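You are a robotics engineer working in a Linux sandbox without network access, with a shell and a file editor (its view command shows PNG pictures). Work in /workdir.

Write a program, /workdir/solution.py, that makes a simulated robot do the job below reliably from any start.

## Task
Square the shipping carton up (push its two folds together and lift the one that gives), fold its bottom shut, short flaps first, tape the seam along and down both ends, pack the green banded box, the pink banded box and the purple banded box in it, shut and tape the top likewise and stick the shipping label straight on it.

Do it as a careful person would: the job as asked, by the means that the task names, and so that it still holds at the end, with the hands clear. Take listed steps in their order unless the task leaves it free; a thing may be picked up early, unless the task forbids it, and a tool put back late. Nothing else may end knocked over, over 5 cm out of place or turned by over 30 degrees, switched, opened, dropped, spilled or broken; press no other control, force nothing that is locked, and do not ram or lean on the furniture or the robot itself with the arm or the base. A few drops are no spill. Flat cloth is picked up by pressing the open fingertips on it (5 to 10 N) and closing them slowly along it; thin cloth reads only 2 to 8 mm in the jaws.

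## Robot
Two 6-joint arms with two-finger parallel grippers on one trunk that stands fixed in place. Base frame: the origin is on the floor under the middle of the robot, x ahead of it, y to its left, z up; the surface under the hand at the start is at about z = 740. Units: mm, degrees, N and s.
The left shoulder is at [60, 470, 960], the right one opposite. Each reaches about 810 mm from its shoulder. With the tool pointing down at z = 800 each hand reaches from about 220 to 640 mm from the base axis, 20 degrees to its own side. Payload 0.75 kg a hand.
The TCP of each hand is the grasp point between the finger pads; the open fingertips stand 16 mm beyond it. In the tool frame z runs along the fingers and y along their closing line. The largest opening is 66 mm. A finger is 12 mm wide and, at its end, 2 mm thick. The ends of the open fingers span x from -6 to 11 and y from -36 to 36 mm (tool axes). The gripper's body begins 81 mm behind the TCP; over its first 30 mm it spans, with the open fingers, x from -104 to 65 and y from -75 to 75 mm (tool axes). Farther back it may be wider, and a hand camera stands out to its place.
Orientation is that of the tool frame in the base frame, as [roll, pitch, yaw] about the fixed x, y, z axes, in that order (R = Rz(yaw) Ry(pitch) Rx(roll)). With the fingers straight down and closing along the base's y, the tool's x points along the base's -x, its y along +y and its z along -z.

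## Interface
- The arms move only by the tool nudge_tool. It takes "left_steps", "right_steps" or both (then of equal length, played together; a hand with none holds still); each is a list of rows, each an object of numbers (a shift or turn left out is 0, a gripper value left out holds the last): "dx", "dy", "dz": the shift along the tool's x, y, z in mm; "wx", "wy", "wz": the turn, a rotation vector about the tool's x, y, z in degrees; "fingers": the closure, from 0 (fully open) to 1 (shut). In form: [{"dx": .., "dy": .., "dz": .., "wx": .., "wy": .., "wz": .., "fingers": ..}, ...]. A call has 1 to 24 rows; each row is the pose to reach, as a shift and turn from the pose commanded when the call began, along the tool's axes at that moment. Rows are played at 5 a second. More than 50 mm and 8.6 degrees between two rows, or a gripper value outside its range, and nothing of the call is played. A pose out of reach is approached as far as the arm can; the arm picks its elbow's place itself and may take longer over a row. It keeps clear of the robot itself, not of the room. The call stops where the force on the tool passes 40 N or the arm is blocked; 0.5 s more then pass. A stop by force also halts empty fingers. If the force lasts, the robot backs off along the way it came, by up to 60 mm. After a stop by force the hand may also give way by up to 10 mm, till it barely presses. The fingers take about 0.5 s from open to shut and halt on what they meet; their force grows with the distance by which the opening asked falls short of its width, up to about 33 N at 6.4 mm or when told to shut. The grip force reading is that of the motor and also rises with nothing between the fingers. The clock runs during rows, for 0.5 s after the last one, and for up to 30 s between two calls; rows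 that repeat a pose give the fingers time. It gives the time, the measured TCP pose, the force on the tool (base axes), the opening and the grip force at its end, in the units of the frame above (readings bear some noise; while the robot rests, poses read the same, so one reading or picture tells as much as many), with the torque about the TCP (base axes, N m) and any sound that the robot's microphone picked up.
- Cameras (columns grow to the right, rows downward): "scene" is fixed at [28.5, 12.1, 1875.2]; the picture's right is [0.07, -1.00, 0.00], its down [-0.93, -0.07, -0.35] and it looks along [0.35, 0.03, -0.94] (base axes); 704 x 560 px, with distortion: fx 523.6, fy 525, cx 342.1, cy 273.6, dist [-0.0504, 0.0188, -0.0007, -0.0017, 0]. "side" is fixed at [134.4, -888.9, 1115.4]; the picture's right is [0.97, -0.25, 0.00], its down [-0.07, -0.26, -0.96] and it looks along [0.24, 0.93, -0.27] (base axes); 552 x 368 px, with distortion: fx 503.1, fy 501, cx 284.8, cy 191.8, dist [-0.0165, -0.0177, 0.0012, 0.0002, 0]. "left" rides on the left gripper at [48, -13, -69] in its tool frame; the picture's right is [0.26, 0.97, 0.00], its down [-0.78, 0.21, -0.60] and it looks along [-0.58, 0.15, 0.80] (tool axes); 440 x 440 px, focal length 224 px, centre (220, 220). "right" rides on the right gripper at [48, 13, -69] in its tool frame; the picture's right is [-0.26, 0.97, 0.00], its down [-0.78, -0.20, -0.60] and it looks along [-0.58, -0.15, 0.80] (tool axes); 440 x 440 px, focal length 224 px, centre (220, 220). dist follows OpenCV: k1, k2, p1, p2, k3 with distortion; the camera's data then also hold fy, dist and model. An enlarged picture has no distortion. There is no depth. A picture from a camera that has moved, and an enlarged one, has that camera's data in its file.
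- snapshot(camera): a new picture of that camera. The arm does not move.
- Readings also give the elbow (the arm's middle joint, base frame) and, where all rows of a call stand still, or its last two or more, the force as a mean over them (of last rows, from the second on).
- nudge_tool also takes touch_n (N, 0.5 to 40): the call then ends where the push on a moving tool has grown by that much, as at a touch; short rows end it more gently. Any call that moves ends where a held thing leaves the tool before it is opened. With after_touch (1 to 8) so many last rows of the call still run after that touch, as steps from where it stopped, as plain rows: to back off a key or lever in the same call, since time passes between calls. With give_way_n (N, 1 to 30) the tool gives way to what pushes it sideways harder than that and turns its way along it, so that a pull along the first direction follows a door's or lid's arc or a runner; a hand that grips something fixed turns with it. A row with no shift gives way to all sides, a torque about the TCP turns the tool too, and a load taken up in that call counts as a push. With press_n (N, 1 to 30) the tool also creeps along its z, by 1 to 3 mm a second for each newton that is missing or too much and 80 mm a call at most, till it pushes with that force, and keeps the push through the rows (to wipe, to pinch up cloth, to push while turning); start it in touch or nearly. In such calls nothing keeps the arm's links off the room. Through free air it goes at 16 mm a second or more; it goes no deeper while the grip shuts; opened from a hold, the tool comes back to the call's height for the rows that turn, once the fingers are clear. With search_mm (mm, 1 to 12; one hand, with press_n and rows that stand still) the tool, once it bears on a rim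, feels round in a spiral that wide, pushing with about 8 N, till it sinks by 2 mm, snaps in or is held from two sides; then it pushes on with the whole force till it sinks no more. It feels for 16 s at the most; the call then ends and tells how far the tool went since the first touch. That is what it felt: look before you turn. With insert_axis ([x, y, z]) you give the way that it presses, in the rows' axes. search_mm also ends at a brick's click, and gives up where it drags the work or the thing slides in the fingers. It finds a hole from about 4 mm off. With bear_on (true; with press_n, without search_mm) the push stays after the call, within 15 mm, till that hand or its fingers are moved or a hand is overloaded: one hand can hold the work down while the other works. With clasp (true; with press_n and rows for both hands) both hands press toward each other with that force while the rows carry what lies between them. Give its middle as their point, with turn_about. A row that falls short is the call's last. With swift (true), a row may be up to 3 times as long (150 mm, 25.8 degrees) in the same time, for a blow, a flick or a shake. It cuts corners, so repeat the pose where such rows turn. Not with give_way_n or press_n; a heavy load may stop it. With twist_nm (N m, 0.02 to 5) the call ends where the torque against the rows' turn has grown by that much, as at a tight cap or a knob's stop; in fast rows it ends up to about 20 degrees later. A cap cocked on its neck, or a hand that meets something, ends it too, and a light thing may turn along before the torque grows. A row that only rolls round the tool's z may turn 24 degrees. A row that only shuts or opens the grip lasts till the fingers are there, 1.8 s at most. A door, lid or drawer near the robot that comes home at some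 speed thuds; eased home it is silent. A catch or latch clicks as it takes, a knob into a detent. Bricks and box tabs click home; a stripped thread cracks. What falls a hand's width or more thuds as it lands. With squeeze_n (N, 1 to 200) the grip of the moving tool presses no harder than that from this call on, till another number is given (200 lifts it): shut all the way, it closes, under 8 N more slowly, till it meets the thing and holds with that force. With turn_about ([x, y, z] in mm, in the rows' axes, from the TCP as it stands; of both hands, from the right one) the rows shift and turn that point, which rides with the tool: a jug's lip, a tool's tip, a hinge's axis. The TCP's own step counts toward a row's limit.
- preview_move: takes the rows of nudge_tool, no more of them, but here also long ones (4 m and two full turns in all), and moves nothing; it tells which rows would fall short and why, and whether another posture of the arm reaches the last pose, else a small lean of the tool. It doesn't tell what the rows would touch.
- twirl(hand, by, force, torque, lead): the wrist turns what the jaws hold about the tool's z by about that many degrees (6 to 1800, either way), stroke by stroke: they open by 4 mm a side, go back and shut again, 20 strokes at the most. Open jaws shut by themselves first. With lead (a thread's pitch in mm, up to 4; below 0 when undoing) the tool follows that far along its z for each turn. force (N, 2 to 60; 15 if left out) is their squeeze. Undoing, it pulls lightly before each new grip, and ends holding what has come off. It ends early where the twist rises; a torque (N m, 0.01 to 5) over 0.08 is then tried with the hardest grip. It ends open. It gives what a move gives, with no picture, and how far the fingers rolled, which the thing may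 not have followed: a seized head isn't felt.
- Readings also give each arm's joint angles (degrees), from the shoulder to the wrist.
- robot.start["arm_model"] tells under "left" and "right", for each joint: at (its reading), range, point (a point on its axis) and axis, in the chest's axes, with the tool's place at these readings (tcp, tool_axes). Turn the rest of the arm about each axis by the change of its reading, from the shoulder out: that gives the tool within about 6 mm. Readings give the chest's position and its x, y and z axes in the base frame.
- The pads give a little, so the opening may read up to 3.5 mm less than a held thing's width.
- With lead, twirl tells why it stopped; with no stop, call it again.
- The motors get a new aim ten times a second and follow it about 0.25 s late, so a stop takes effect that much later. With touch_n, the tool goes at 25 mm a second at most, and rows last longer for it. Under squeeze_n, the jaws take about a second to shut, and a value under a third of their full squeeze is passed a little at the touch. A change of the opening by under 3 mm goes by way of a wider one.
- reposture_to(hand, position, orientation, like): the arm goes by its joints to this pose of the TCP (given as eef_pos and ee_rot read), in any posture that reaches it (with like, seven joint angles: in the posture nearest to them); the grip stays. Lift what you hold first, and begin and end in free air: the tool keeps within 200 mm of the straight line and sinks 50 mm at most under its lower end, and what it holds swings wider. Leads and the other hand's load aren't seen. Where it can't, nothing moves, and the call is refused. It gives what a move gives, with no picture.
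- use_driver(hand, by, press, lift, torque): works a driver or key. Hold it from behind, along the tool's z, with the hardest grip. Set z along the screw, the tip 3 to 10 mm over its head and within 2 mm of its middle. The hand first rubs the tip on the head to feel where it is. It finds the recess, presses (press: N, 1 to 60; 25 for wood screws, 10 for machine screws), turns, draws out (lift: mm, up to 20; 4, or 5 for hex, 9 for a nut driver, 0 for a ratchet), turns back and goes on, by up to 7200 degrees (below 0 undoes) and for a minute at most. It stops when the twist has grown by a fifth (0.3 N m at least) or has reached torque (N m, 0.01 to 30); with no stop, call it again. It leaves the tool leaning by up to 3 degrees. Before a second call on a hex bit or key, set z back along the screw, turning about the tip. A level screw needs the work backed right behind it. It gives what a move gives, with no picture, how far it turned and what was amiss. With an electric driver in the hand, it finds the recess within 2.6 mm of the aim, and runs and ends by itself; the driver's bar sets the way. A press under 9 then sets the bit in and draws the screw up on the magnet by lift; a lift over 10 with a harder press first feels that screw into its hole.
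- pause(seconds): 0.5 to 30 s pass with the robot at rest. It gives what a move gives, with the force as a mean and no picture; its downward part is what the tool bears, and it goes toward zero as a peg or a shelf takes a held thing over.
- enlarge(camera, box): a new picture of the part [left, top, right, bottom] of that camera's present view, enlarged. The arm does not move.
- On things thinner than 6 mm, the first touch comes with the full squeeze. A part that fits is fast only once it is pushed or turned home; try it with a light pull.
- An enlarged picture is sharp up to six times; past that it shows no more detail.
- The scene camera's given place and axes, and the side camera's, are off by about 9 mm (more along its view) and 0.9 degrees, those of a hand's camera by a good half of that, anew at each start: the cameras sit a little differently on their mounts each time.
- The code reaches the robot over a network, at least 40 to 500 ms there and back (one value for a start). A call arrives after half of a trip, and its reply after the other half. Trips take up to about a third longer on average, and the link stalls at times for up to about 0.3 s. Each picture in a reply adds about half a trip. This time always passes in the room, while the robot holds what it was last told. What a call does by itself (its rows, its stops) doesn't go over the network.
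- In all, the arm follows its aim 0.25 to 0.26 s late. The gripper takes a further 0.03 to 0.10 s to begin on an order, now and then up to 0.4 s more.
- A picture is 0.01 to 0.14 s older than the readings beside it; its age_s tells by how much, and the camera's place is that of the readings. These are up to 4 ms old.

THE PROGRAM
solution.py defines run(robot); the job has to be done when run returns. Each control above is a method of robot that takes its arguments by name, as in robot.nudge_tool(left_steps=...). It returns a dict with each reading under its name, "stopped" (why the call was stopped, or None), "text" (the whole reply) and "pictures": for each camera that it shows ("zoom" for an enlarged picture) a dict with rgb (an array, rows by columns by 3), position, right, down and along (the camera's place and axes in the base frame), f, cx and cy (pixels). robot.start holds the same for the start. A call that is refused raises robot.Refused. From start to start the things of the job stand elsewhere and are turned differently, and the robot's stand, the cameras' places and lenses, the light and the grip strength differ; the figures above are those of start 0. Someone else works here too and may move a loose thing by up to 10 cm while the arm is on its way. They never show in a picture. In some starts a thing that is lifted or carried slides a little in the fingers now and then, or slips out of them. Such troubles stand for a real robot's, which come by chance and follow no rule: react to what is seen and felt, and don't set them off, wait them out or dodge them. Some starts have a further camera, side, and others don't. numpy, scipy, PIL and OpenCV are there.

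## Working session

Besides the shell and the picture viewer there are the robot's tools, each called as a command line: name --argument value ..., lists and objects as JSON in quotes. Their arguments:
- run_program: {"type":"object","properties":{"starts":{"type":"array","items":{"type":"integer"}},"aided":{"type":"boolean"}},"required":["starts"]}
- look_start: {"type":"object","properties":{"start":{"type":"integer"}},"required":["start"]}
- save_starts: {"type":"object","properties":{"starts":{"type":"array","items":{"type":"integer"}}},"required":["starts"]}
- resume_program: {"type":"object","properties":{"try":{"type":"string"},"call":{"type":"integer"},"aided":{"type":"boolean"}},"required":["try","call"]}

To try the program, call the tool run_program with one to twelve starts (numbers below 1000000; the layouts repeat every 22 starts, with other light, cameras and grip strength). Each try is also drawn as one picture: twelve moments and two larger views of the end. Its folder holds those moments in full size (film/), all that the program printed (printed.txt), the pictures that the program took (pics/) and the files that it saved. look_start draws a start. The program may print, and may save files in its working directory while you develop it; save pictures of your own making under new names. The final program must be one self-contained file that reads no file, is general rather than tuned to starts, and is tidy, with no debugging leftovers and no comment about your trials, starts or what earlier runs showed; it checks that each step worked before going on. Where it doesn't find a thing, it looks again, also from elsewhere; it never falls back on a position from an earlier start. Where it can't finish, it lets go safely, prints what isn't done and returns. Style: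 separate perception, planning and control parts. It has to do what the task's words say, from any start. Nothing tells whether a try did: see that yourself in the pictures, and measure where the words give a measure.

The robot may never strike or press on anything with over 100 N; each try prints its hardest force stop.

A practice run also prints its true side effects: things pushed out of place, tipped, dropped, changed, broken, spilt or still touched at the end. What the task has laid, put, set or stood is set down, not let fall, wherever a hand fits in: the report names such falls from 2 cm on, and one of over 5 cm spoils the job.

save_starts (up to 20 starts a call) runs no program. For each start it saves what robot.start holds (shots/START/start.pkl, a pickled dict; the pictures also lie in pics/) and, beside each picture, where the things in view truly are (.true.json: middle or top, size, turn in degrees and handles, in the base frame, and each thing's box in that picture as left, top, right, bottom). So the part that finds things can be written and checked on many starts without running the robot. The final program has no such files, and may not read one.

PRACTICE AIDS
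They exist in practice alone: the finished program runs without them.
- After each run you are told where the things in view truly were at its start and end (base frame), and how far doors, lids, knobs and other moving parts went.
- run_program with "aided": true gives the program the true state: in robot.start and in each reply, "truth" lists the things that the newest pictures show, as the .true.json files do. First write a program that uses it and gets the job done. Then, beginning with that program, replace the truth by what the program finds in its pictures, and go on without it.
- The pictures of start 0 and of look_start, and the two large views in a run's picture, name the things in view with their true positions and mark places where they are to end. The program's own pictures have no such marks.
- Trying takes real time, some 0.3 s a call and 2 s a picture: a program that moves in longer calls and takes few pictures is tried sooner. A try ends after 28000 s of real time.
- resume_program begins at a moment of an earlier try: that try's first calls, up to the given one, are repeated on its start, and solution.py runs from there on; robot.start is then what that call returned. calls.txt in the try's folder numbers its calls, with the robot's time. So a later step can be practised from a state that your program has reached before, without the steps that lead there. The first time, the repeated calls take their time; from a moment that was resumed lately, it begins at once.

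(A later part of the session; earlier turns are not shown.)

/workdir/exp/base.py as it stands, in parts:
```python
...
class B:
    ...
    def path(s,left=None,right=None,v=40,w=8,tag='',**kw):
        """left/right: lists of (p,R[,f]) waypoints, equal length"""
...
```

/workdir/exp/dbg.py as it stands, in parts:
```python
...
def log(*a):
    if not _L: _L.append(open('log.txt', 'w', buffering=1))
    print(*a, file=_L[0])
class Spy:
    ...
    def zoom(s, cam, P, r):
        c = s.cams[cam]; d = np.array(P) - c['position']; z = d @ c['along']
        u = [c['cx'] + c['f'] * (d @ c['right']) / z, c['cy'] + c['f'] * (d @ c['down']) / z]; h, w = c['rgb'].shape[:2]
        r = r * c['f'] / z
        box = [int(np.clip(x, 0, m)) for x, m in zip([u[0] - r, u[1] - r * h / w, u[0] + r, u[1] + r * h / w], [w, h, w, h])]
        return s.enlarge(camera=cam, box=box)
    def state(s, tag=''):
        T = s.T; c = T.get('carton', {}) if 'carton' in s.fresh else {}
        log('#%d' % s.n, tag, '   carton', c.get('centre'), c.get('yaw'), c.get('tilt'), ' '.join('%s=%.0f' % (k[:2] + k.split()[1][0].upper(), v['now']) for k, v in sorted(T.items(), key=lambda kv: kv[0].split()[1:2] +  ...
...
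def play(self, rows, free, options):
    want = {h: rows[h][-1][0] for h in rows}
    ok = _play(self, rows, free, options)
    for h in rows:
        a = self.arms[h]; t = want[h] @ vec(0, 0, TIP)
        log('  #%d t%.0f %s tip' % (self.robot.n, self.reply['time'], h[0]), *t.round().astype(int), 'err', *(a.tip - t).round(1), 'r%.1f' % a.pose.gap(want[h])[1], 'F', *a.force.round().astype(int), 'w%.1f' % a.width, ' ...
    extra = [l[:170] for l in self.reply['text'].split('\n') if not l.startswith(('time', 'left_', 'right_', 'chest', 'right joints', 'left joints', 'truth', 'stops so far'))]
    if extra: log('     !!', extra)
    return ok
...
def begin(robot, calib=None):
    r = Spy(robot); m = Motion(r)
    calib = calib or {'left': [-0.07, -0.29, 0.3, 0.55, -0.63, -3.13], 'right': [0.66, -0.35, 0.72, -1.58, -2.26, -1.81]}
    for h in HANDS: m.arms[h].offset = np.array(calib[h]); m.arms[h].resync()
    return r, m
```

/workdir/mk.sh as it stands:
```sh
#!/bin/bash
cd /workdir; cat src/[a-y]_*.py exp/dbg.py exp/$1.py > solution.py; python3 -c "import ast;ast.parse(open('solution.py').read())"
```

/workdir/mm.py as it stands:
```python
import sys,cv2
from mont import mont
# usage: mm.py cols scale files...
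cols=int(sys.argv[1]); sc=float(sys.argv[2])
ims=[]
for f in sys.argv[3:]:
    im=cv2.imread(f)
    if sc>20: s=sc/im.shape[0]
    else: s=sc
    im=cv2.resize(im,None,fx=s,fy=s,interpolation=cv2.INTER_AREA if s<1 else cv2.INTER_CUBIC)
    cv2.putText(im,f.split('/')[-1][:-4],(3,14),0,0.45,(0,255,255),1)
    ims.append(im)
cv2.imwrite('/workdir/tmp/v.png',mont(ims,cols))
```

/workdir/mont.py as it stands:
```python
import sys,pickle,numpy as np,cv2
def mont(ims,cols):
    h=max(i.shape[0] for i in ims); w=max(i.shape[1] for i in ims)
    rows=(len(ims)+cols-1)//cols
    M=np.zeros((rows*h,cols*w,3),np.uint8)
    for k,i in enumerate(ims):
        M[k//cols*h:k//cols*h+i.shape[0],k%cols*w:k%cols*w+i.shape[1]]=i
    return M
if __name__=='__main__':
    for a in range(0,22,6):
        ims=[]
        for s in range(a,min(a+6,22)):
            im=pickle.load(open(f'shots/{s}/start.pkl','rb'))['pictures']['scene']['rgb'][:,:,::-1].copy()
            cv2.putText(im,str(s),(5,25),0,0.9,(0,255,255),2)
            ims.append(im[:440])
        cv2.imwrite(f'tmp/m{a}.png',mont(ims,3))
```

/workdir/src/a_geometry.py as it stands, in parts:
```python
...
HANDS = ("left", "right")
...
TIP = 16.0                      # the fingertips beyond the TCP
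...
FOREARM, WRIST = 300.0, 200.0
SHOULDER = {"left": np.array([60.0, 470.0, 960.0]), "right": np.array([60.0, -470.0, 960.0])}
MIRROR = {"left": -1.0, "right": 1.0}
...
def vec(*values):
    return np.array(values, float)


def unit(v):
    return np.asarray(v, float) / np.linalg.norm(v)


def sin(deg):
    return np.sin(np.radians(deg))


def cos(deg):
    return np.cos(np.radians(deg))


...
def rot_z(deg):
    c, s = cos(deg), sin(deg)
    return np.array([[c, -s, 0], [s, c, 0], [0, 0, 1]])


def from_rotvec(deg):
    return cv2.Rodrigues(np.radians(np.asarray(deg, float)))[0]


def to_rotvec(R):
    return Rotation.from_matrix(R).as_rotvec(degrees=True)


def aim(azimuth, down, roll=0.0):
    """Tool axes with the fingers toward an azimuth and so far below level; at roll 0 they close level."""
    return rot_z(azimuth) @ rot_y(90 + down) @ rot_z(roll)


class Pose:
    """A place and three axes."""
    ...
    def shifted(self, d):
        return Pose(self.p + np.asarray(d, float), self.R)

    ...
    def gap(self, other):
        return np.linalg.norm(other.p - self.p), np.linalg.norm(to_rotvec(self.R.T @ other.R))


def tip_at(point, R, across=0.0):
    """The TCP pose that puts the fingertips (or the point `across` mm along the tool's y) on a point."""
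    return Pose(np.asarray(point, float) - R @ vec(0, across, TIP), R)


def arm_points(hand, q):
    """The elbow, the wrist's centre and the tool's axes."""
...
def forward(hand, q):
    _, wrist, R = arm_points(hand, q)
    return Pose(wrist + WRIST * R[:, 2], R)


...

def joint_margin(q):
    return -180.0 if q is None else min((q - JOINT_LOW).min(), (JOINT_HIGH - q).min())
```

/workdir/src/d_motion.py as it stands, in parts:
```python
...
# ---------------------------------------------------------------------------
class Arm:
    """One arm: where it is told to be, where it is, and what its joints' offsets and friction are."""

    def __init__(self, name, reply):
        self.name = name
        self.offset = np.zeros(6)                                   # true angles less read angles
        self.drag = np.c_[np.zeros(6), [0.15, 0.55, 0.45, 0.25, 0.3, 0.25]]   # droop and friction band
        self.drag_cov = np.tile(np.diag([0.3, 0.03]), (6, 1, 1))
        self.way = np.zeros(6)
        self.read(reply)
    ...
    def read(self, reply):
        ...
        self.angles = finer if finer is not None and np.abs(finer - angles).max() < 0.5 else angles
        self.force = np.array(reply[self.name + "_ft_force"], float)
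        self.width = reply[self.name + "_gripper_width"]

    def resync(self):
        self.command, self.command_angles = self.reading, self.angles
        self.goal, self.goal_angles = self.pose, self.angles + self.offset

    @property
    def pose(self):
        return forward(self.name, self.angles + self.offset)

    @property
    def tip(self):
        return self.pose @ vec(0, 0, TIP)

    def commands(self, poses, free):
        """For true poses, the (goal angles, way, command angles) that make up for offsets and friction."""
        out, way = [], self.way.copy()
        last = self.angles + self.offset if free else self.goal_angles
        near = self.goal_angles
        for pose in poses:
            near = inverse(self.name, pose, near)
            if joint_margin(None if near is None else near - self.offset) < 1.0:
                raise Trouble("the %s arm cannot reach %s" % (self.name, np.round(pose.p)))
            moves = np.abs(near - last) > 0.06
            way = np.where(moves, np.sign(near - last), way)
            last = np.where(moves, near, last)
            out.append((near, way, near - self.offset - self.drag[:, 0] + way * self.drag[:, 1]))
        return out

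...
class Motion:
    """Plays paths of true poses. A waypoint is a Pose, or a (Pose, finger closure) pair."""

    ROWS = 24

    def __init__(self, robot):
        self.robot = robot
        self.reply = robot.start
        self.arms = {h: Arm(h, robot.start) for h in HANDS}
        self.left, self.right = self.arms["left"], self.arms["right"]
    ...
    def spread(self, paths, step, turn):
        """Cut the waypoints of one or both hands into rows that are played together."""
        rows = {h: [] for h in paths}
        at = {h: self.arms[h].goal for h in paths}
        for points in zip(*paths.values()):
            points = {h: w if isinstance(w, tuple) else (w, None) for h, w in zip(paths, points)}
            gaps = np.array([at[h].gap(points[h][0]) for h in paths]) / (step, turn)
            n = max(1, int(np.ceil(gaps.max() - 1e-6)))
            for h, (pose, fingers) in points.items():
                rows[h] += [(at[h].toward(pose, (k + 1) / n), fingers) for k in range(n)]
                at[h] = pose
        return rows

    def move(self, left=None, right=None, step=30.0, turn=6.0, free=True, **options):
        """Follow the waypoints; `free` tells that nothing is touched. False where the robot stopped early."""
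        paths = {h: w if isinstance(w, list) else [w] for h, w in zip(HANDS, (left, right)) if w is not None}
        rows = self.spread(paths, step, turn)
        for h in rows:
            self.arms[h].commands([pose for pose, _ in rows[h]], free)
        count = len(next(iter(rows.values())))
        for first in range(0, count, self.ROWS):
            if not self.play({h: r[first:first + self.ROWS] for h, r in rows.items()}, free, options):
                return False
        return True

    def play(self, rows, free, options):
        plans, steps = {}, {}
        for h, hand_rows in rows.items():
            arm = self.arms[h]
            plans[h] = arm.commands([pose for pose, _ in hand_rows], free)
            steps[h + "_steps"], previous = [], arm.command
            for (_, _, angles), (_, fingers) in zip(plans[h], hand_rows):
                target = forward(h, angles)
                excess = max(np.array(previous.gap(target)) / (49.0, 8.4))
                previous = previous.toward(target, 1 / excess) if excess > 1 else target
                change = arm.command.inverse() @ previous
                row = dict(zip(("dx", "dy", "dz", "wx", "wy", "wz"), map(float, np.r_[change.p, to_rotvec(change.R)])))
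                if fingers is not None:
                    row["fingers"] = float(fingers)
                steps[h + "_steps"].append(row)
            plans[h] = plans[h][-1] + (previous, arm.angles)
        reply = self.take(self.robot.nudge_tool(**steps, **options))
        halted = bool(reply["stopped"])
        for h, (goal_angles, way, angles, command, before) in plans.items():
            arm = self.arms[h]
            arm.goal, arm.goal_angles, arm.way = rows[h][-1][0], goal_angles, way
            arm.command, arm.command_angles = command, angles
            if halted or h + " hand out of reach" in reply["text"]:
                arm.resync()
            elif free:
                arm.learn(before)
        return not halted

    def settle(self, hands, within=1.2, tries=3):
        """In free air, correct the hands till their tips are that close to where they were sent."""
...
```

```bash
cd /workdir; P=runs/009_start14; cat $P/log.txt | cut -c1-160; python3 mm.py 4 280 $(ls $P/pics/*zoom.png | sed -n '2p;4p;5p;6p')
```

```text
  #1 t4 l tip 378 300 950 err -1.0 -0.1 -1.0 r0.4 F 1 -1 4 w66.0 q 27 3 105 1 72 -60
  #1 t4 r tip 378 -190 950 err -1.4 1.0 -2.4 r0.5 F 10 10 1 w66.3 q 40 14 90 4 77 -48
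  #2 t6 l tip 378 305 770 err 1.6 0.4 2.2 r0.4 F 2 -2 4 w66.0 q 26 21 119 2 39 -63
  #2 t6 r tip 378 -187 770 err 1.2 2.9 1.6 r0.8 F 2 1 4 w66.3 q 40 30 102 4 48 -50
  #3 t7 l tip 378 305 743 err -0.2 0.8 -1.1 r0.4 F -1 0 5 w66.0 q 26 26 119 2 35 -63
  #3 t7 r tip 378 -187 744 err -0.4 1.2 2.0 r0.2 F 2 1 4 w66.3 q 40 33 102 4 45 -49
  #4 t8 l tip 378 305 743 err 0.5 -0.2 -0.9 r0.2 F 4 -2 -4 w66.0 q 26 26 119 3 34 -63
  #4 t8 r tip 378 -187 744 err -1.3 0.0 0.1 r0.4 F 3 4 3 w66.3 q 40 33 103 4 44 -49
  #5 t9 r tip 378 -187 744 err -1.5 -0.4 0.4 r0.3 F -7 -6 2 w66.3 q 40 33 103 4 44 -49
  #6 t10 r tip 378 -187 744 err -0.5 1.7 0.7 r0.3 F -4 -3 3 w66.3 q 40 34 103 4 44 -49
  #7 t13 r tip 378 -122 744 err 1.3 -2.2 -1.0 r0.4 F -8 -9 3 w66.3 q 46 40 90 3 51 -42
#8     carton [384.0, 167.0, 743.0] -91.0 1 baB=0 frB=0 leB=0 riB=-0 baT=0 frT=0 leT=0 baW=178 leW=2 riW=2
  #9 t15 r tip 378 -140 755 err -3.6 0.3 -1.4 r0.9 F 8 5 -7 w66.3 q 34 32 111 56 33 -101
  #10 t16 r tip 378 -135 744 err 0.4 1.8 2.3 r0.3 F -8 -8 10 w65.9 q 35 34 110 59 32 -102
  #11 t18 r tip 378 -135 744 err 1.3 1.7 2.2 r0.4 F 1 -2 11 w65.8 q 35 34 110 59 31 -102
  #12 t18 r tip 378 -135 744 err 1.3 1.6 2.2 r0.5 F 5 1 9 w65.8 q 35 34 110 59 31 -102
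  #13 t20 r tip 378 -135 744 err 1.3 1.5 2.2 r0.6 F 5 0 8 w65.8 q 35 34 110 59 31 -103
  #14 t21 l tip 378 283 743 err 3.8 8.9 -0.1 r0.7 F -9 8 6 w66.0 q 28 27 117 2 36 -61
  #14 t21 r tip 378 -112 744 err 10.8 -11.0 2.6 r1.4 F -7 -13 11 w65.8 q 36 35 107 56 31 -97
#15     carton [385.0, 168.0, 742.0] -91.0 0 baB=0 frB=0 leB=0 riB=-0 baT=0 frT=0 leT=0 riT=-0 baW=178 leW=2 riW=2
  #16 t23 r tip 378 -112 762 err 3.6 -9.5 -5.1 r0.8 F 9 3 -9 w65.8 q 36 33 107 53 32 -94
#17 8    carton [387.0, 168.0, 744.0] -90.0 1 baB=0 frB=0 leB=0 riB=-0 leT=0 riT=-0 baW=178 leW=2 riW=2
  #18 t25 r tip 378 -105 793 err 7.9 -14.4 -7.9 r1.3 F -1 -8 -8 w65.8 q 37 30 106 45 36 -86
#19 20    carton [388.0, 169.0, 753.0] -90.0 5 baB=0 frB=0 leB=0 riB=-0 leT=0 riT=-0 baW=178 leW=2 riW=2
  #20 t28 r tip 378 -78 840 err 17.9 -28.0 -7.7 r2.0 F -1 -14 -5 w65.8 q 38 26 101 37 41 -75
#21 40    carton [393.0, 177.0, 766.0] -90.0 12 frB=0 leB=0 riB=-0 frT=0 leT=0 riT=-0 baW=178 leW=2 riW=2
  #22 t30 r tip 378 -37 874 err 18.0 -24.5 -8.6 r2.3 F -10 -21 1 w65.8 q 42 27 91 30 47 -62
#23 60    carton [391.0, 175.0, 742.0] -90.0 0 frB=0 leB=0 riB=-0 baT=0 leT=0 riT=-0 baW=132 leW=48 riW=48
  #24 t33 r tip 378 14 893 err 52.6 -60.3 -18.4 r5.2 F 8 5 1 w65.8 q 42 33 79 24 52 -58
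     !! ['stopped in row 9 (right hand): the force on the tool passed its limit at 40 N (the readings are from after the stop); the commanded pose is now the me
#25 80    carton [410.0, 194.0, 747.0] -86.0 3 frB=0 leB=0 riB=-0 baT=0 leT=0 riT=-0 baW=137 leW=43 riW=43
  #26 t37 r tip 378 68 893 err 78.4 -91.1 -20.8 r7.4 F 10 8 0 w65.8 q 43 39 67 19 56 -51
     !! ['stopped in row 18 (right hand): the force on the tool passed its limit at 40 N (the readings are from after the stop); the commanded pose is now the m
#27 100    carton [424.0, 220.0, 747.0] -84.0 2 frB=0 leB=0 riB=-0 frT=0 leT=-0 riT=-0 baW=138 leW=42 riW=42
  #28 t40 r tip 456 -143 872 err 0.7 0.7 -0.4 r0.8 F 13 8 -3 w65.8 q 32 25 92 25 50 -67
#29 rel    carton [424.0, 220.0, 742.0] -85.0 0 frB=0 leB=0 riB=-0 frT=0 leT=-0 baW=168 leW=12 riW=12
#31 10s    carton [424.0, 220.0, 742.0] -85.0 0 frB=0 leB=0 riB=-0 frT=0 leT=-0 baW=168 leW=12 riW=12
```

View /workdir/tmp/v.png

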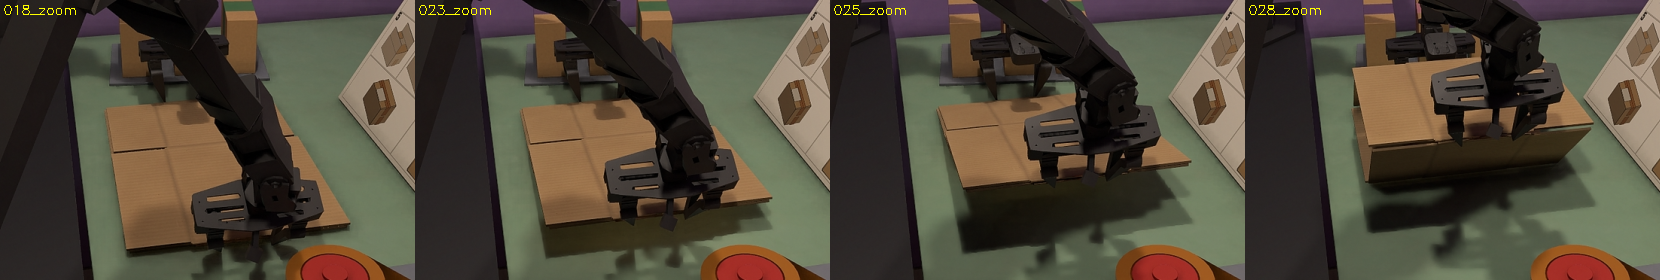

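```bash
cd /workdir
python3 - <<'E'
s=open('src/a_geometry.py').read()
s=s.replace('''def joint_margin(q):''','''def jacobian(hand, q, point):
    """How a point that rides with the tool moves (mm) for one radian at each joint."""
    s = MIRROR[hand]
    elbow, wrist, R = arm_points(hand, q)
    level, along = rot_z(s * q[0]) @ Y, (wrist - elbow) / FOREARM
    bend = from_rotvec(along * s * q[3]) @ level
    joints = ((s * Z, SHOULDER[hand]), (level, SHOULDER[hand]), (level, elbow),
              (s * along, wrist), (bend, wrist), (s * R[:, 2], wrist))
    return np.array([np.cross(axis, point - origin) for axis, origin in joints]).T


def joint_margin(q):''')
open('src/a_geometry.py','w').write(s)
s=open('src/d_motion.py').read()
s=s.replace('''class Arm:
''','''STIFFNESS = vec(43.0, 265.0, 227.0, 10.4, 37.1, 10.4)     # N m a radian, from the waist to the wrist


class Stop:
    """A waypoint: a pose, a finger closure, and a push (N) that the point `at` (tool frame) is to exert there."""

    def __init__(self, pose, fingers=None, push=(0, 0, 0), at=(0, 0, TIP)):
        self.pose, self.fingers, self.push, self.at = pose, fingers, np.array(push, float), np.array(at, float)

    def toward(self, other, t):
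        return Stop(self.pose.toward(other.pose, t), other.fingers, self.push + (other.push - self.push) * t, other.at)


class Arm:
''')
s=s.replace("self.goal, self.goal_angles = self.pose, self.angles + self.offset","self.aim, self.goal_angles = Stop(self.pose), self.angles + self.offset")
s=s.replace('''    @property
    def pose(self):''','''    @property
    def goal(self):
        return self.aim.pose

    @property
    def pose(self):''')
s=s.replace('''    def commands(self, poses, free):
        """For true poses, the (goal angles, way, command angles) that make up for offsets and friction."""''','''    def commands(self, stops, free):
        """For each stop the (goal angles, way, command angles) that make up for offsets, friction and give."""''')
s=s.replace('''        for pose in poses:
            near''','''        for stop in stops:
            pose = stop.pose
            near''')
s=s.replace('''            out.append((near, way, near - self.offset - self.drag[:, 0] + way * self.drag[:, 1]))''','''            give = np.degrees(stop.push @ jacobian(self.name, near, pose @ stop.at) / 1000 / STIFFNESS)
            out.append((near, way, near - self.offset - self.drag[:, 0] + way * self.drag[:, 1] + give))''')
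s=s.replace('''A waypoint is a Pose, or a (Pose, finger closure) pair.''','''A waypoint is a Pose or a Stop.''')
s=s.replace('''        at = {h: self.arms[h].goal for h in paths}
        for points in zip(*paths.values()):
            points = {h: w if isinstance(w, tuple) else (w, None) for h, w in zip(paths, points)}
            gaps = np.array([at[h].gap(points[h][0]) for h in paths]) / (step, turn)
            n = max(1, int(np.ceil(gaps.max() - 1e-6)))
            for h, (pose, fingers) in points.items():
                rows[h] += [(at[h].toward(pose, (k + 1) / n), fingers) for k in range(n)]
                at[h] = pose
''','''        at = {h: self.arms[h].aim for h in paths}
        for points in zip(*paths.values()):
            points = {h: w if isinstance(w, Stop) else Stop(w) for h, w in zip(paths, points)}
            gaps = np.array([at[h].pose.gap(w.pose) + (np.linalg.norm(w.push - at[h].push),) for h, w in points.items()])
            n = max(1, int(np.ceil((gaps / (step, turn, 2.0)).max() - 1e-6)))
            for h, stop in points.items():
                rows[h] += [at[h].toward(stop, (k + 1) / n) for k in range(n)]
                at[h] = stop
''')
s=s.replace("commands([pose for pose, _ in rows[h]], free)","commands(rows[h], free)").replace("arm.commands([pose for pose, _ in hand_rows], free)","arm.commands(hand_rows, free)")
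s=s.replace("for (_, _, angles), (_, fingers) in zip","for (_, _, angles), stop in zip").replace("if fingers is not None:\n                    row[\"fingers\"] = float(fingers)","if stop.fingers is not None:\n                    row[\"fingers\"] = float(stop.fingers)")
s=s.replace("arm.goal, arm.goal_angles, arm.way = rows[h][-1][0], goal_angles, way","arm.aim, arm.goal_angles, arm.way = rows[h][-1], goal_angles, way")
open('src/d_motion.py','w').write(s)
s=open('exp/dbg.py').read()
s=s.replace("rows[h][-1][0]","rows[h][-1].pose")
s=s.replace("    extra = [l[:170]","""    if ok:
        with open('stiff.jsonl', 'a') as f:
            for h in rows:
                a = self.arms[h]; f.write(json.dumps([h, list(a.command_angles), list(a.angles), list(a.force), self.reply[h + '_wrist_torque']]) + '\\n')
    extra = [l[:170]""")
open('exp/dbg.py','w').write(s)
E
cat > exp/e2.py <<'E'
def square(r,m,look=True):
    x=378
    RL=aim(-90,80); RR=aim(90,88)
    m.move(left=Stop(tip_at([x,300,950],RL),0),right=Stop(tip_at([x,-190,950],RR),0))
    m.move(left=tip_at([x,290,770],RL),right=tip_at([x,-187,770],RR))
    m.move(left=tip_at([x,290,744],RL),right=tip_at([x,-187,745],RR),step=8); m.settle(HANDS)
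    m.move(right=tip_at([x,-142,745],RR),step=6)
    RR=aim(90,65)
    m.move(right=tip_at([x,-155,755],RR),step=6,turn=4)
    m.move(right=tip_at([x,-150,746],RR),step=4)
    m.move(left=Stop(tip_at([x,262,744],RL),push=[0,-4,0]),right=Stop(tip_at([x,-142,746],RR),push=[0,4,0]),step=4,free=False)
    r.zoom('side',[x,50,800],300); r.state()
    yl=262; yr=-142
    for P in (6,9,12,15,18,21):
        m.move(left=Stop(tip_at([x,yl,744],RL),push=[0,-P,-1]),right=Stop(tip_at([x,yr,775],RR),push=[0,P,1.5]),step=4,free=False)
        d=np.linalg.norm(m.left.tip-m.right.tip); log('d',d)
        r.zoom('side',[x,50,800],300); r.state(P)
        if r.T['left wall']['now']>10: break
    for a,yl,dn in ((30,250,75),(50,220,60),(70,190,50),(90,170,43)):
        Pr=vec(x,yl-244-150*cos(a),746+150*sin(a)); Pl=vec(x,yl,746); u=unit(Pl-Pr)
        m.move(left=Stop(tip_at(Pl,aim(-90,dn)),push=-4*u),right=Stop(tip_at(Pr,aim(90,65-a*0.4)),push=4*u),step=6,turn=3,free=False)
        r.zoom('side',[x,50,800],300); r.state(a)
    m.move(right=m.right.goal.shifted([0,-120,0]),step=10,free=False)
    r.zoom('side',[x,50,800],300); r.state('rel')
    r.pause(seconds=10)
    r.zoom('scene',[x,50,800],300); r.state('10s')
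def run(robot):
    r,m=begin(robot)
    square(r,m)
E
./mk.sh e2; python3 - <<'E'
import solution as S, numpy as np
q=np.array([30,20,100,40,50,-60.])
for h in S.HANDS:
  t=lambda q:S.forward(h,q)@S.vec(10,20,16)
  print(np.abs(S.jacobian(h,q,t(q))-np.array([(t(q+e*1e-4)-t(q))/np.radians(1e-4) for e in np.eye(6)]).T).max())
E
```

```text
0.00036341231427172715
0.00034444766217234246
```

run_program --starts '[14]' --aided true

```text
start 14: the program ran to its end; ended at 51 s after 35 calls; force stops 1, the hardest at 45 N; side effects: parcel left is still touched; picture: runs/010_start14/film.png
truly, at the start (base frame, mm): shipping carton middle [378.0, 113.0, 742.0], turned -90.0 degrees; green banded box middle [517.0, 448.0, 800.0], turned 81.0 degrees; shipping carton inside top [319.0, 113.0, 826.0], turned -90.0 degrees; pink banded box middle [418.0, 461.0, 800.0], turned 83.0 degrees; purple banded box middle [319.0, 473.0, 800.0], turned 85.0 degrees; shipping label middle [413.0, -417.0, 821.0], turned -90.0 degrees; shipping carton back bottom flap middle [271.0, -52.0, 751.0], turned to 0.0 degrees (shut 90.0, open 0.0); shipping carton back wall middle [378.0, -52.0, 751.0], turned to 178.0 degrees (shut 90.0, open 0.0); shipping carton right bottom flap middle [275.0, -90.0, 745.0], turned to -0.0 degrees (shut 90.0, open 0.0); shipping carton front bottom flap middle [271.0, 113.0, 742.0], turned to 0.0 degrees (shut 90.0, open 0.0); goods board middle [418.0, 461.0, 743.0], turned 83.0 degrees; shipping carton left bottom flap middle [275.0, 151.0, 749.0], turned to 0.0 degrees (shut 90.0, open 0.0); shipping carton right wall middle [378.0, -90.0, 745.0], turned to 2.0 degrees (shut 90.0, open 0.0); shipping carton left wall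 middle [378.0, 150.0, 749.0], turned to 2.0 degrees (shut 90.0, open 0.0); shipping carton back top flap middle [485.0, -52.0, 751.0], turned to 0.0 degrees (shut 90.0, open 0.0); shipping carton front top flap middle [485.0, 113.0, 742.0], turned to 0.0 degrees (shut 90.0, open 0.0)
truly, at the end (base frame, mm): shipping carton middle [406.0, 52.0, 742.0], turned -91.0 degrees; green banded box middle [517.0, 448.0, 800.0], turned 81.0 degrees; shipping carton inside top [347.0, 52.0, 826.0], turned -91.0 degrees; pink banded box middle [418.0, 461.0, 800.0], turned 83.0 degrees; purple banded box middle [319.0, 473.0, 800.0], turned 85.0 degrees; shipping label middle [418.0, -448.0, 821.0], turned -91.0 degrees; shipping carton left wall middle [406.0, 89.0, 748.0], turned to 2.0 degrees (shut 90.0, open 0.0); shipping carton left bottom flap middle [303.0, 91.0, 748.0], turned to 0.0 degrees (shut 90.0, open 0.0); shipping carton front bottom flap middle [299.0, 53.0, 742.0], turned to 0.1 degrees (shut 90.0, open 0.0); shipping carton left top flap middle [509.0, 88.0, 748.0], turned to 0.0 degrees (shut 90.0, open 0.0); shipping carton right wall middle [403.0, -151.0, 745.0], turned to 2.0 degrees (shut 90.0, open 0.0); red tape gun middle [418.0, -305.0, 775.0], turned 4.0 degrees; shipping carton back wall middle [403.0, -113.0, 751.0], turned to 178.0 degrees (shut 90.0, open 0.0); shipping carton right bottom flap middle [300.0, -149.0, 745.0], turned to 0.1 degrees (shut 90.0, open 0.0); shipping carton front top flap middle [512.0, 50.0, 742.0], turned to 0.1 degrees (shut 90.0, open 0.0); shipping carton back bottom flap middle [297.0, -112.0, 751.0], turned to 0.2 degrees (shut 90.0, open 0.0)
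truly, parts that move: shipping carton back bottom flap turns from 90 (shut) to 0 (open) degrees: 0 at the start, 0 to 0.2 on the way, 0.2 at the end; shipping carton back wall turns from 90 (shut) to 0 (open) degrees: 178 at the start, 177.9 to 178 on the way, 178 at the end; shipping carton right bottom flap turns from 90 (shut) to 0 (open) degrees: -0 at the start, -0 to 0.1 on the way, 0.1 at the end; shipping carton front bottom flap turns from 90 (shut) to 0 (open) degrees: 0 at the start, 0 to 0.2 on the way, 0.1 at the end; shipping carton left bottom flap turns from 90 (shut) to 0 (open) degrees: 0 at the start, 0 to 0 on the way, 0 at the end; shipping carton right wall turns from 90 (shut) to 0 (open) degrees: 2 at the start, 2 to 2.1 on the way, 2 at the end; shipping carton left wall turns from 90 (shut) to 0 (open) degrees: 2 at the start, 2 to 2.1 on the way, 2 at the end; shipping carton back top flap turns from 90 (shut) to 0 (open) degrees: 0 at the start, 0 to 0.2 on the way, 0.2 at the end
```

```bash
cd /workdir; P=runs/010_start14; sed -n '9,44p' $P/log.txt | cut -c1-110; cat > exp/a4.py <<'E'
import sys,json,numpy as np,glob
sys.path.insert(0,'/workdir'); import solution as S
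E=[];T=[]
for f in sys.argv[1:]:
  for l in open(f):
    h,qc,q,F,M=json.loads(l); q=np.array(q); p=S.forward(h,q).p
    J=S.jacobian(h,q,p); A=np.array([S.to_rotvec(S.forward(h,q+e*.01).R@S.forward(h,q).R.T)/.01 for e in np.eye(6)]).T
    T.append(np.array(F)@J/1000+np.array(M)@A); E.append(np.radians(q-qc))
E=np.array(E);T=np.array(T)
for j in range(6):
    k=np.polyfit(E[:,j],T[:,j],1); print(j,k.round(2),np.std(np.polyval(k,E[:,j])-T[:,j]).round(2),T[:,j].std().round(2))
E
python3 exp/a4.py $P/stiff.jsonl; python3 mm.py 4 280 $(ls $P/pics/*zoom.png | sed -n '1p;4p;7p;8p')
```

```text
  #5 t9 l tip 378 290 744 err -1.2 0.6 -1.3 r0.2 F 7 -3 -7 w66.0 q 24 26 121 17 31 -78
  #5 t9 r tip 378 -187 745 err -2.0 0.3 -1.4 r0.2 F 4 4 4 w66.2 q 40 33 103 4 44 -49
  #6 t10 l tip 378 290 744 err -1.2 -0.1 -0.6 r0.5 F 2 0 -6 w66.0 q 24 26 121 17 32 -78
  #6 t10 r tip 378 -187 745 err -3.2 -0.7 -0.2 r0.8 F -8 -6 4 w66.3 q 40 33 103 4 45 -49
  #7 t12 r tip 378 -142 745 err 1.6 -2.1 0.6 r0.4 F -8 -9 3 w66.3 q 44 37 95 4 48 -44
  #8 t14 r tip 378 -155 755 err -1.2 1.5 -1.9 r0.7 F 9 6 -7 w66.3 q 35 31 110 45 33 -89
  #9 t15 r tip 378 -150 746 err -1.2 1.9 1.1 r0.5 F -7 -5 5 w66.3 q 35 33 110 47 32 -91
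  #10 t18 l tip 378 262 744 err 0.4 9.4 -0.3 r0.4 F -12 19 9 w66.0 q 27 27 119 17 32 -75
  #10 t18 r tip 378 -142 746 err -0.2 1.0 -0.7 r0.7 F -8 -15 7 w66.3 q 36 33 109 46 31 -89
#11     carton [390.0, 148.0, 742.0] -91.0 0 baB=0 frB=0 leB=0 riB=-0 baT=0 frT=0 leT=0 riT=-0 baW=178 leW=2 r
  #12 t20 l tip 378 262 744 err 2.1 6.9 -0.6 r0.6 F -4 17 10 w66.0 q 27 27 118 17 33 -75
  #12 t20 r tip 378 -142 775 err 0.5 -0.8 -1.3 r1.1 F 8 -7 -9 w66.2 q 35 29 109 43 35 -85
d 412.7751503649292
#13 6    carton [391.0, 145.0, 751.0] -91.0 4 baB=0 frB=0 leB=0 riB=-0 leT=0 riT=-0 baW=178 leW=2 riW=2
  #14 t21 l tip 378 262 744 err 2.3 6.8 -0.7 r0.8 F -2 24 10 w66.0 q 27 27 118 18 33 -76
  #14 t21 r tip 378 -142 775 err 0.8 -1.1 -0.9 r1.3 F 6 -18 -4 w66.2 q 35 29 109 43 35 -86
d 413.0624894158301
#15 9    carton [391.0, 145.0, 751.0] -91.0 4 baB=0 frB=0 leB=0 riB=-0 leT=0 riT=-0 baW=178 leW=2 riW=2
  #16 t22 l tip 378 262 744 err 2.6 6.6 -0.8 r1.1 F 0 30 10 w66.0 q 27 27 118 19 32 -77
  #16 t22 r tip 378 -142 775 err 2.0 -1.3 0.2 r1.7 F 4 -26 -2 w66.2 q 35 29 109 44 35 -87
d 413.1483571488887
#17 12    carton [392.0, 145.0, 751.0] -91.0 5 baB=0 frB=0 leB=0 riB=-0 leT=0 riT=-0 baW=178 leW=2 riW=2
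  #18 t24 l tip 378 262 744 err 2.8 6.0 -0.7 r1.6 F 0 0 3 w66.0 q 26 27 118 20 32 -78
  #18 t24 r tip 378 -142 775 err 2.9 -0.7 0.6 r2.2 F 0 0 1 w66.3 q 35 29 109 46 35 -88
     !! ['stopped in row 2 (left hand): the force on the tool passed its limit at 45 N (the readings are from 
d 412.02387354595993
#19 15    carton [392.0, 145.0, 751.0] -91.0 5 baB=0 frB=0 leB=0 riB=-0 leT=0 riT=-0 baW=178 leW=2 riW=2
  #20 t26 l tip 378 262 744 err 5.5 4.7 -0.2 r2.1 F 1 0 2 w66.0 q 26 27 118 21 32 -78
  #20 t26 r tip 378 -142 775 err 5.9 -2.4 0.8 r1.9 F 0 1 1 w66.3 q 35 29 109 45 35 -88
     !! ['stopped in row 10 (left hand): the arm was blocked (hand on something outside); the commanded pose i
d 412.3775956867658
#21 18    carton [395.0, 143.0, 752.0] -91.0 5 baB=0 frB=0 leB=0 riB=-0 leT=0 riT=-0 baW=178 leW=2 riW=2
  #22 t29 l tip 378 262 744 err 7.4 6.1 0.2 r2.6 F 2 -1 2 w66.0 q 26 27 118 22 32 -80
  #22 t29 r tip 378 -142 775 err 7.8 -1.0 2.4 r2.6 F 2 3 0 w66.3 q 34 29 109 46 34 -89
     !! ['stopped in row 10 (left hand): the arm was blocked (hand on something outside); the commanded pose i
d 412.5032094508382
0 [68.2 -0.2] 0.76 2.63
1 [104.    0.1] 0.96 1.63
2 [293.8  -0.3] 1.15 2.95
3 [44.9 -0. ] 0.62 1.23
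4 [82.8 -0.1] 1.34 1.48
5 [10.1 -0.1] 0.13 0.27
```

View /workdir/tmp/v.png

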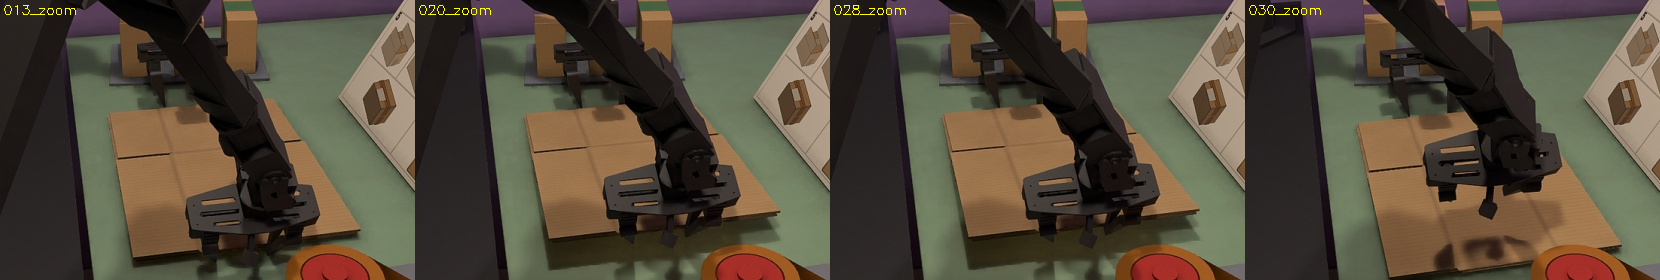

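```bash
cd /workdir
sed -i 's/vec(43.0, 265.0, 227.0, 10.4, 37.1, 10.4)/vec(68.0, 265.0, 260.0, 40.0, 60.0, 10.4)/' src/d_motion.py
cat > exp/e5.py <<'E'
def frame(r):
    r.zoom('scene',[378,50,750],300); c=r.T['carton']
    return Pose([c['centre'][0],c['centre'][1],0],rot_z(c['yaw']+90))
def run(robot):
    r,m=begin(robot)
    x=378
    RL=aim(-90,80); RR=aim(90,88)
    m.move(left=Stop(tip_at([x,300,950],RL),0),right=Stop(tip_at([x,-190,950],RR),0))
    m.move(left=tip_at([x,290,800],RL),right=tip_at([x,-187,770],RR))
    m.move(right=tip_at([x,-187,745],RR),step=8)
    m.move(right=tip_at([x,-152,745],RR),step=6)
    m.move(right=tip_at([x,-165,790],RR))
    for dl,dr in ((68,68),(60,76),(88,76),(60,60),(88,60)):
        C=frame(r); r.state((dl,dr))
        L=lambda v,z,P=0: Stop(C@tip_at([0,v,z],aim(-90,dl)),push=C.R@vec(0,-P,0))
        R=lambda v,z,P=0: Stop(C@tip_at([0,v,z],aim(90,dr)),push=C.R@vec(0,P,P*(746-z)/409+(z>750)))
        m.move(left=L(140,765),right=R(-303,765))
        m.move(left=L(140,743),right=R(-303,743),step=5)
        m.move(left=L(128,742.5,3),right=R(-293,743,3),step=4,free=False)
        done=False
        for z,P in ((744,10),(755,10),(755,18),(755,26),(790,18),(790,26),(840,18),(840,26)):
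            ok=m.move(left=L(128,742.5,P),right=R(128-np.sqrt(421**2-(z-743)**2),z,P),step=6,free=False)
            d=np.linalg.norm(m.left.tip-m.right.tip); log('>>',dl,dr,z,P,'d %.1f'%d,m.left.force,m.right.force)
            if d<400 or not ok: break
        r.zoom('side',[x,50,800],300); r.state('>>')
        m.move(right=R(-290,748,3),left=L(128,742.5,3),step=6,free=False)
        m.move(left=L(140,745),right=R(-303,748),step=6)
        m.move(left=L(140,790),right=R(-303,790))
E
./mk.sh e5
```

```text
(no output)
```

run_program --starts '[14]' --aided true

```text
start 14: the program ran to its end; ended at 101 s after 74 calls; force stops 0; side effects: none; picture: runs/011_start14/film.png
truly, at the start (base frame, mm): shipping carton middle [378.0, 113.0, 742.0], turned -90.0 degrees; green banded box middle [517.0, 448.0, 800.0], turned 81.0 degrees; shipping carton inside top [319.0, 113.0, 826.0], turned -90.0 degrees; pink banded box middle [418.0, 461.0, 800.0], turned 83.0 degrees; purple banded box middle [319.0, 473.0, 800.0], turned 85.0 degrees; shipping label middle [413.0, -417.0, 821.0], turned -90.0 degrees; shipping carton back bottom flap middle [271.0, -52.0, 751.0], turned to 0.0 degrees (shut 90.0, open 0.0); shipping carton back wall middle [378.0, -52.0, 751.0], turned to 178.0 degrees (shut 90.0, open 0.0); shipping carton right bottom flap middle [275.0, -90.0, 745.0], turned to -0.0 degrees (shut 90.0, open 0.0); shipping carton front bottom flap middle [271.0, 113.0, 742.0], turned to 0.0 degrees (shut 90.0, open 0.0); goods board middle [418.0, 461.0, 743.0], turned 83.0 degrees; shipping carton left bottom flap middle [275.0, 151.0, 749.0], turned to 0.0 degrees (shut 90.0, open 0.0); shipping carton right wall middle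 [378.0, -90.0, 745.0], turned to 2.0 degrees (shut 90.0, open 0.0); shipping carton left wall middle [378.0, 150.0, 749.0], turned to 2.0 degrees (shut 90.0, open 0.0); shipping carton back top flap middle [485.0, -52.0, 751.0], turned to 0.0 degrees (shut 90.0, open 0.0); shipping carton front top flap middle [485.0, 113.0, 742.0], turned to 0.0 degrees (shut 90.0, open 0.0)
truly, at the end (base frame, mm): shipping carton middle [390.0, 148.0, 742.0], turned -89.0 degrees; green banded box middle [517.0, 448.0, 800.0], turned 81.0 degrees; shipping carton inside top [331.0, 148.0, 826.0], turned -89.0 degrees; pink banded box middle [418.0, 461.0, 800.0], turned 83.0 degrees; purple banded box middle [319.0, 473.0, 800.0], turned 85.0 degrees; shipping label middle [413.0, -417.0, 821.0], turned -90.0 degrees; shipping carton left wall middle [389.0, 186.0, 751.0], turned to 3.4 degrees (shut 90.0, open 0.0); shipping carton right wall middle [392.0, -54.0, 747.0], turned to 3.4 degrees (shut 90.0, open 0.0); red tape gun middle [412.0, -277.0, 775.0], turned 4.0 degrees; shipping carton back wall middle [391.0, -16.0, 755.0], turned to 176.6 degrees (shut 90.0, open 0.0); shipping carton left bottom flap middle [287.0, 185.0, 751.0], turned to -0.1 degrees (shut 90.0, open 0.0); shipping carton right bottom flap middle [289.0, -55.0, 747.0], turned to -0.0 degrees (shut 90.0, open 0.0); shipping carton left top flap middle [492.0, 187.0, 751.0], turned to 0.0 degrees (shut 90.0, open 0.0); shipping carton right top flap middle [494.0, -53.0, 747.0], turned to 0.2 degrees (shut 90.0, open 0.0); shipping carton back bottom flap middle [285.0, -17.0, 755.0], turned to 0.1 degrees (shut 90.0, open 0.0); goods board middle [418.0, 461.0, 743.0], turned 83.0 degrees
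truly, parts that move: shipping carton back bottom flap turns from 90 (shut) to 0 (open) degrees: 0 at the start, 0 to 0.1 on the way, 0.1 at the end; shipping carton back wall turns from 90 (shut) to 0 (open) degrees: 178 at the start, 140.7 to 178 on the way, 176.6 at the end; shipping carton right bottom flap turns from 90 (shut) to 0 (open) degrees: -0 at the start, -0.1 to -0 on the way, -0 at the end; shipping carton front bottom flap turns from 90 (shut) to 0 (open) degrees: 0 at the start, 0 to 0.4 on the way, 0.3 at the end; shipping carton left bottom flap turns from 90 (shut) to 0 (open) degrees: 0 at the start, -0.1 to 0 on the way, -0.1 at the end; shipping carton right wall turns from 90 (shut) to 0 (open) degrees: 2 at the start, 2 to 39.3 on the way, 3.4 at the end; shipping carton left wall turns from 90 (shut) to 0 (open) degrees: 2 at the start, 2 to 39.3 on the way, 3.4 at the end; shipping carton back top flap turns from 90 (shut) to 0 (open) degrees: 0 at the start, 0 to 0.1 on the way, 0.1 at the end
```

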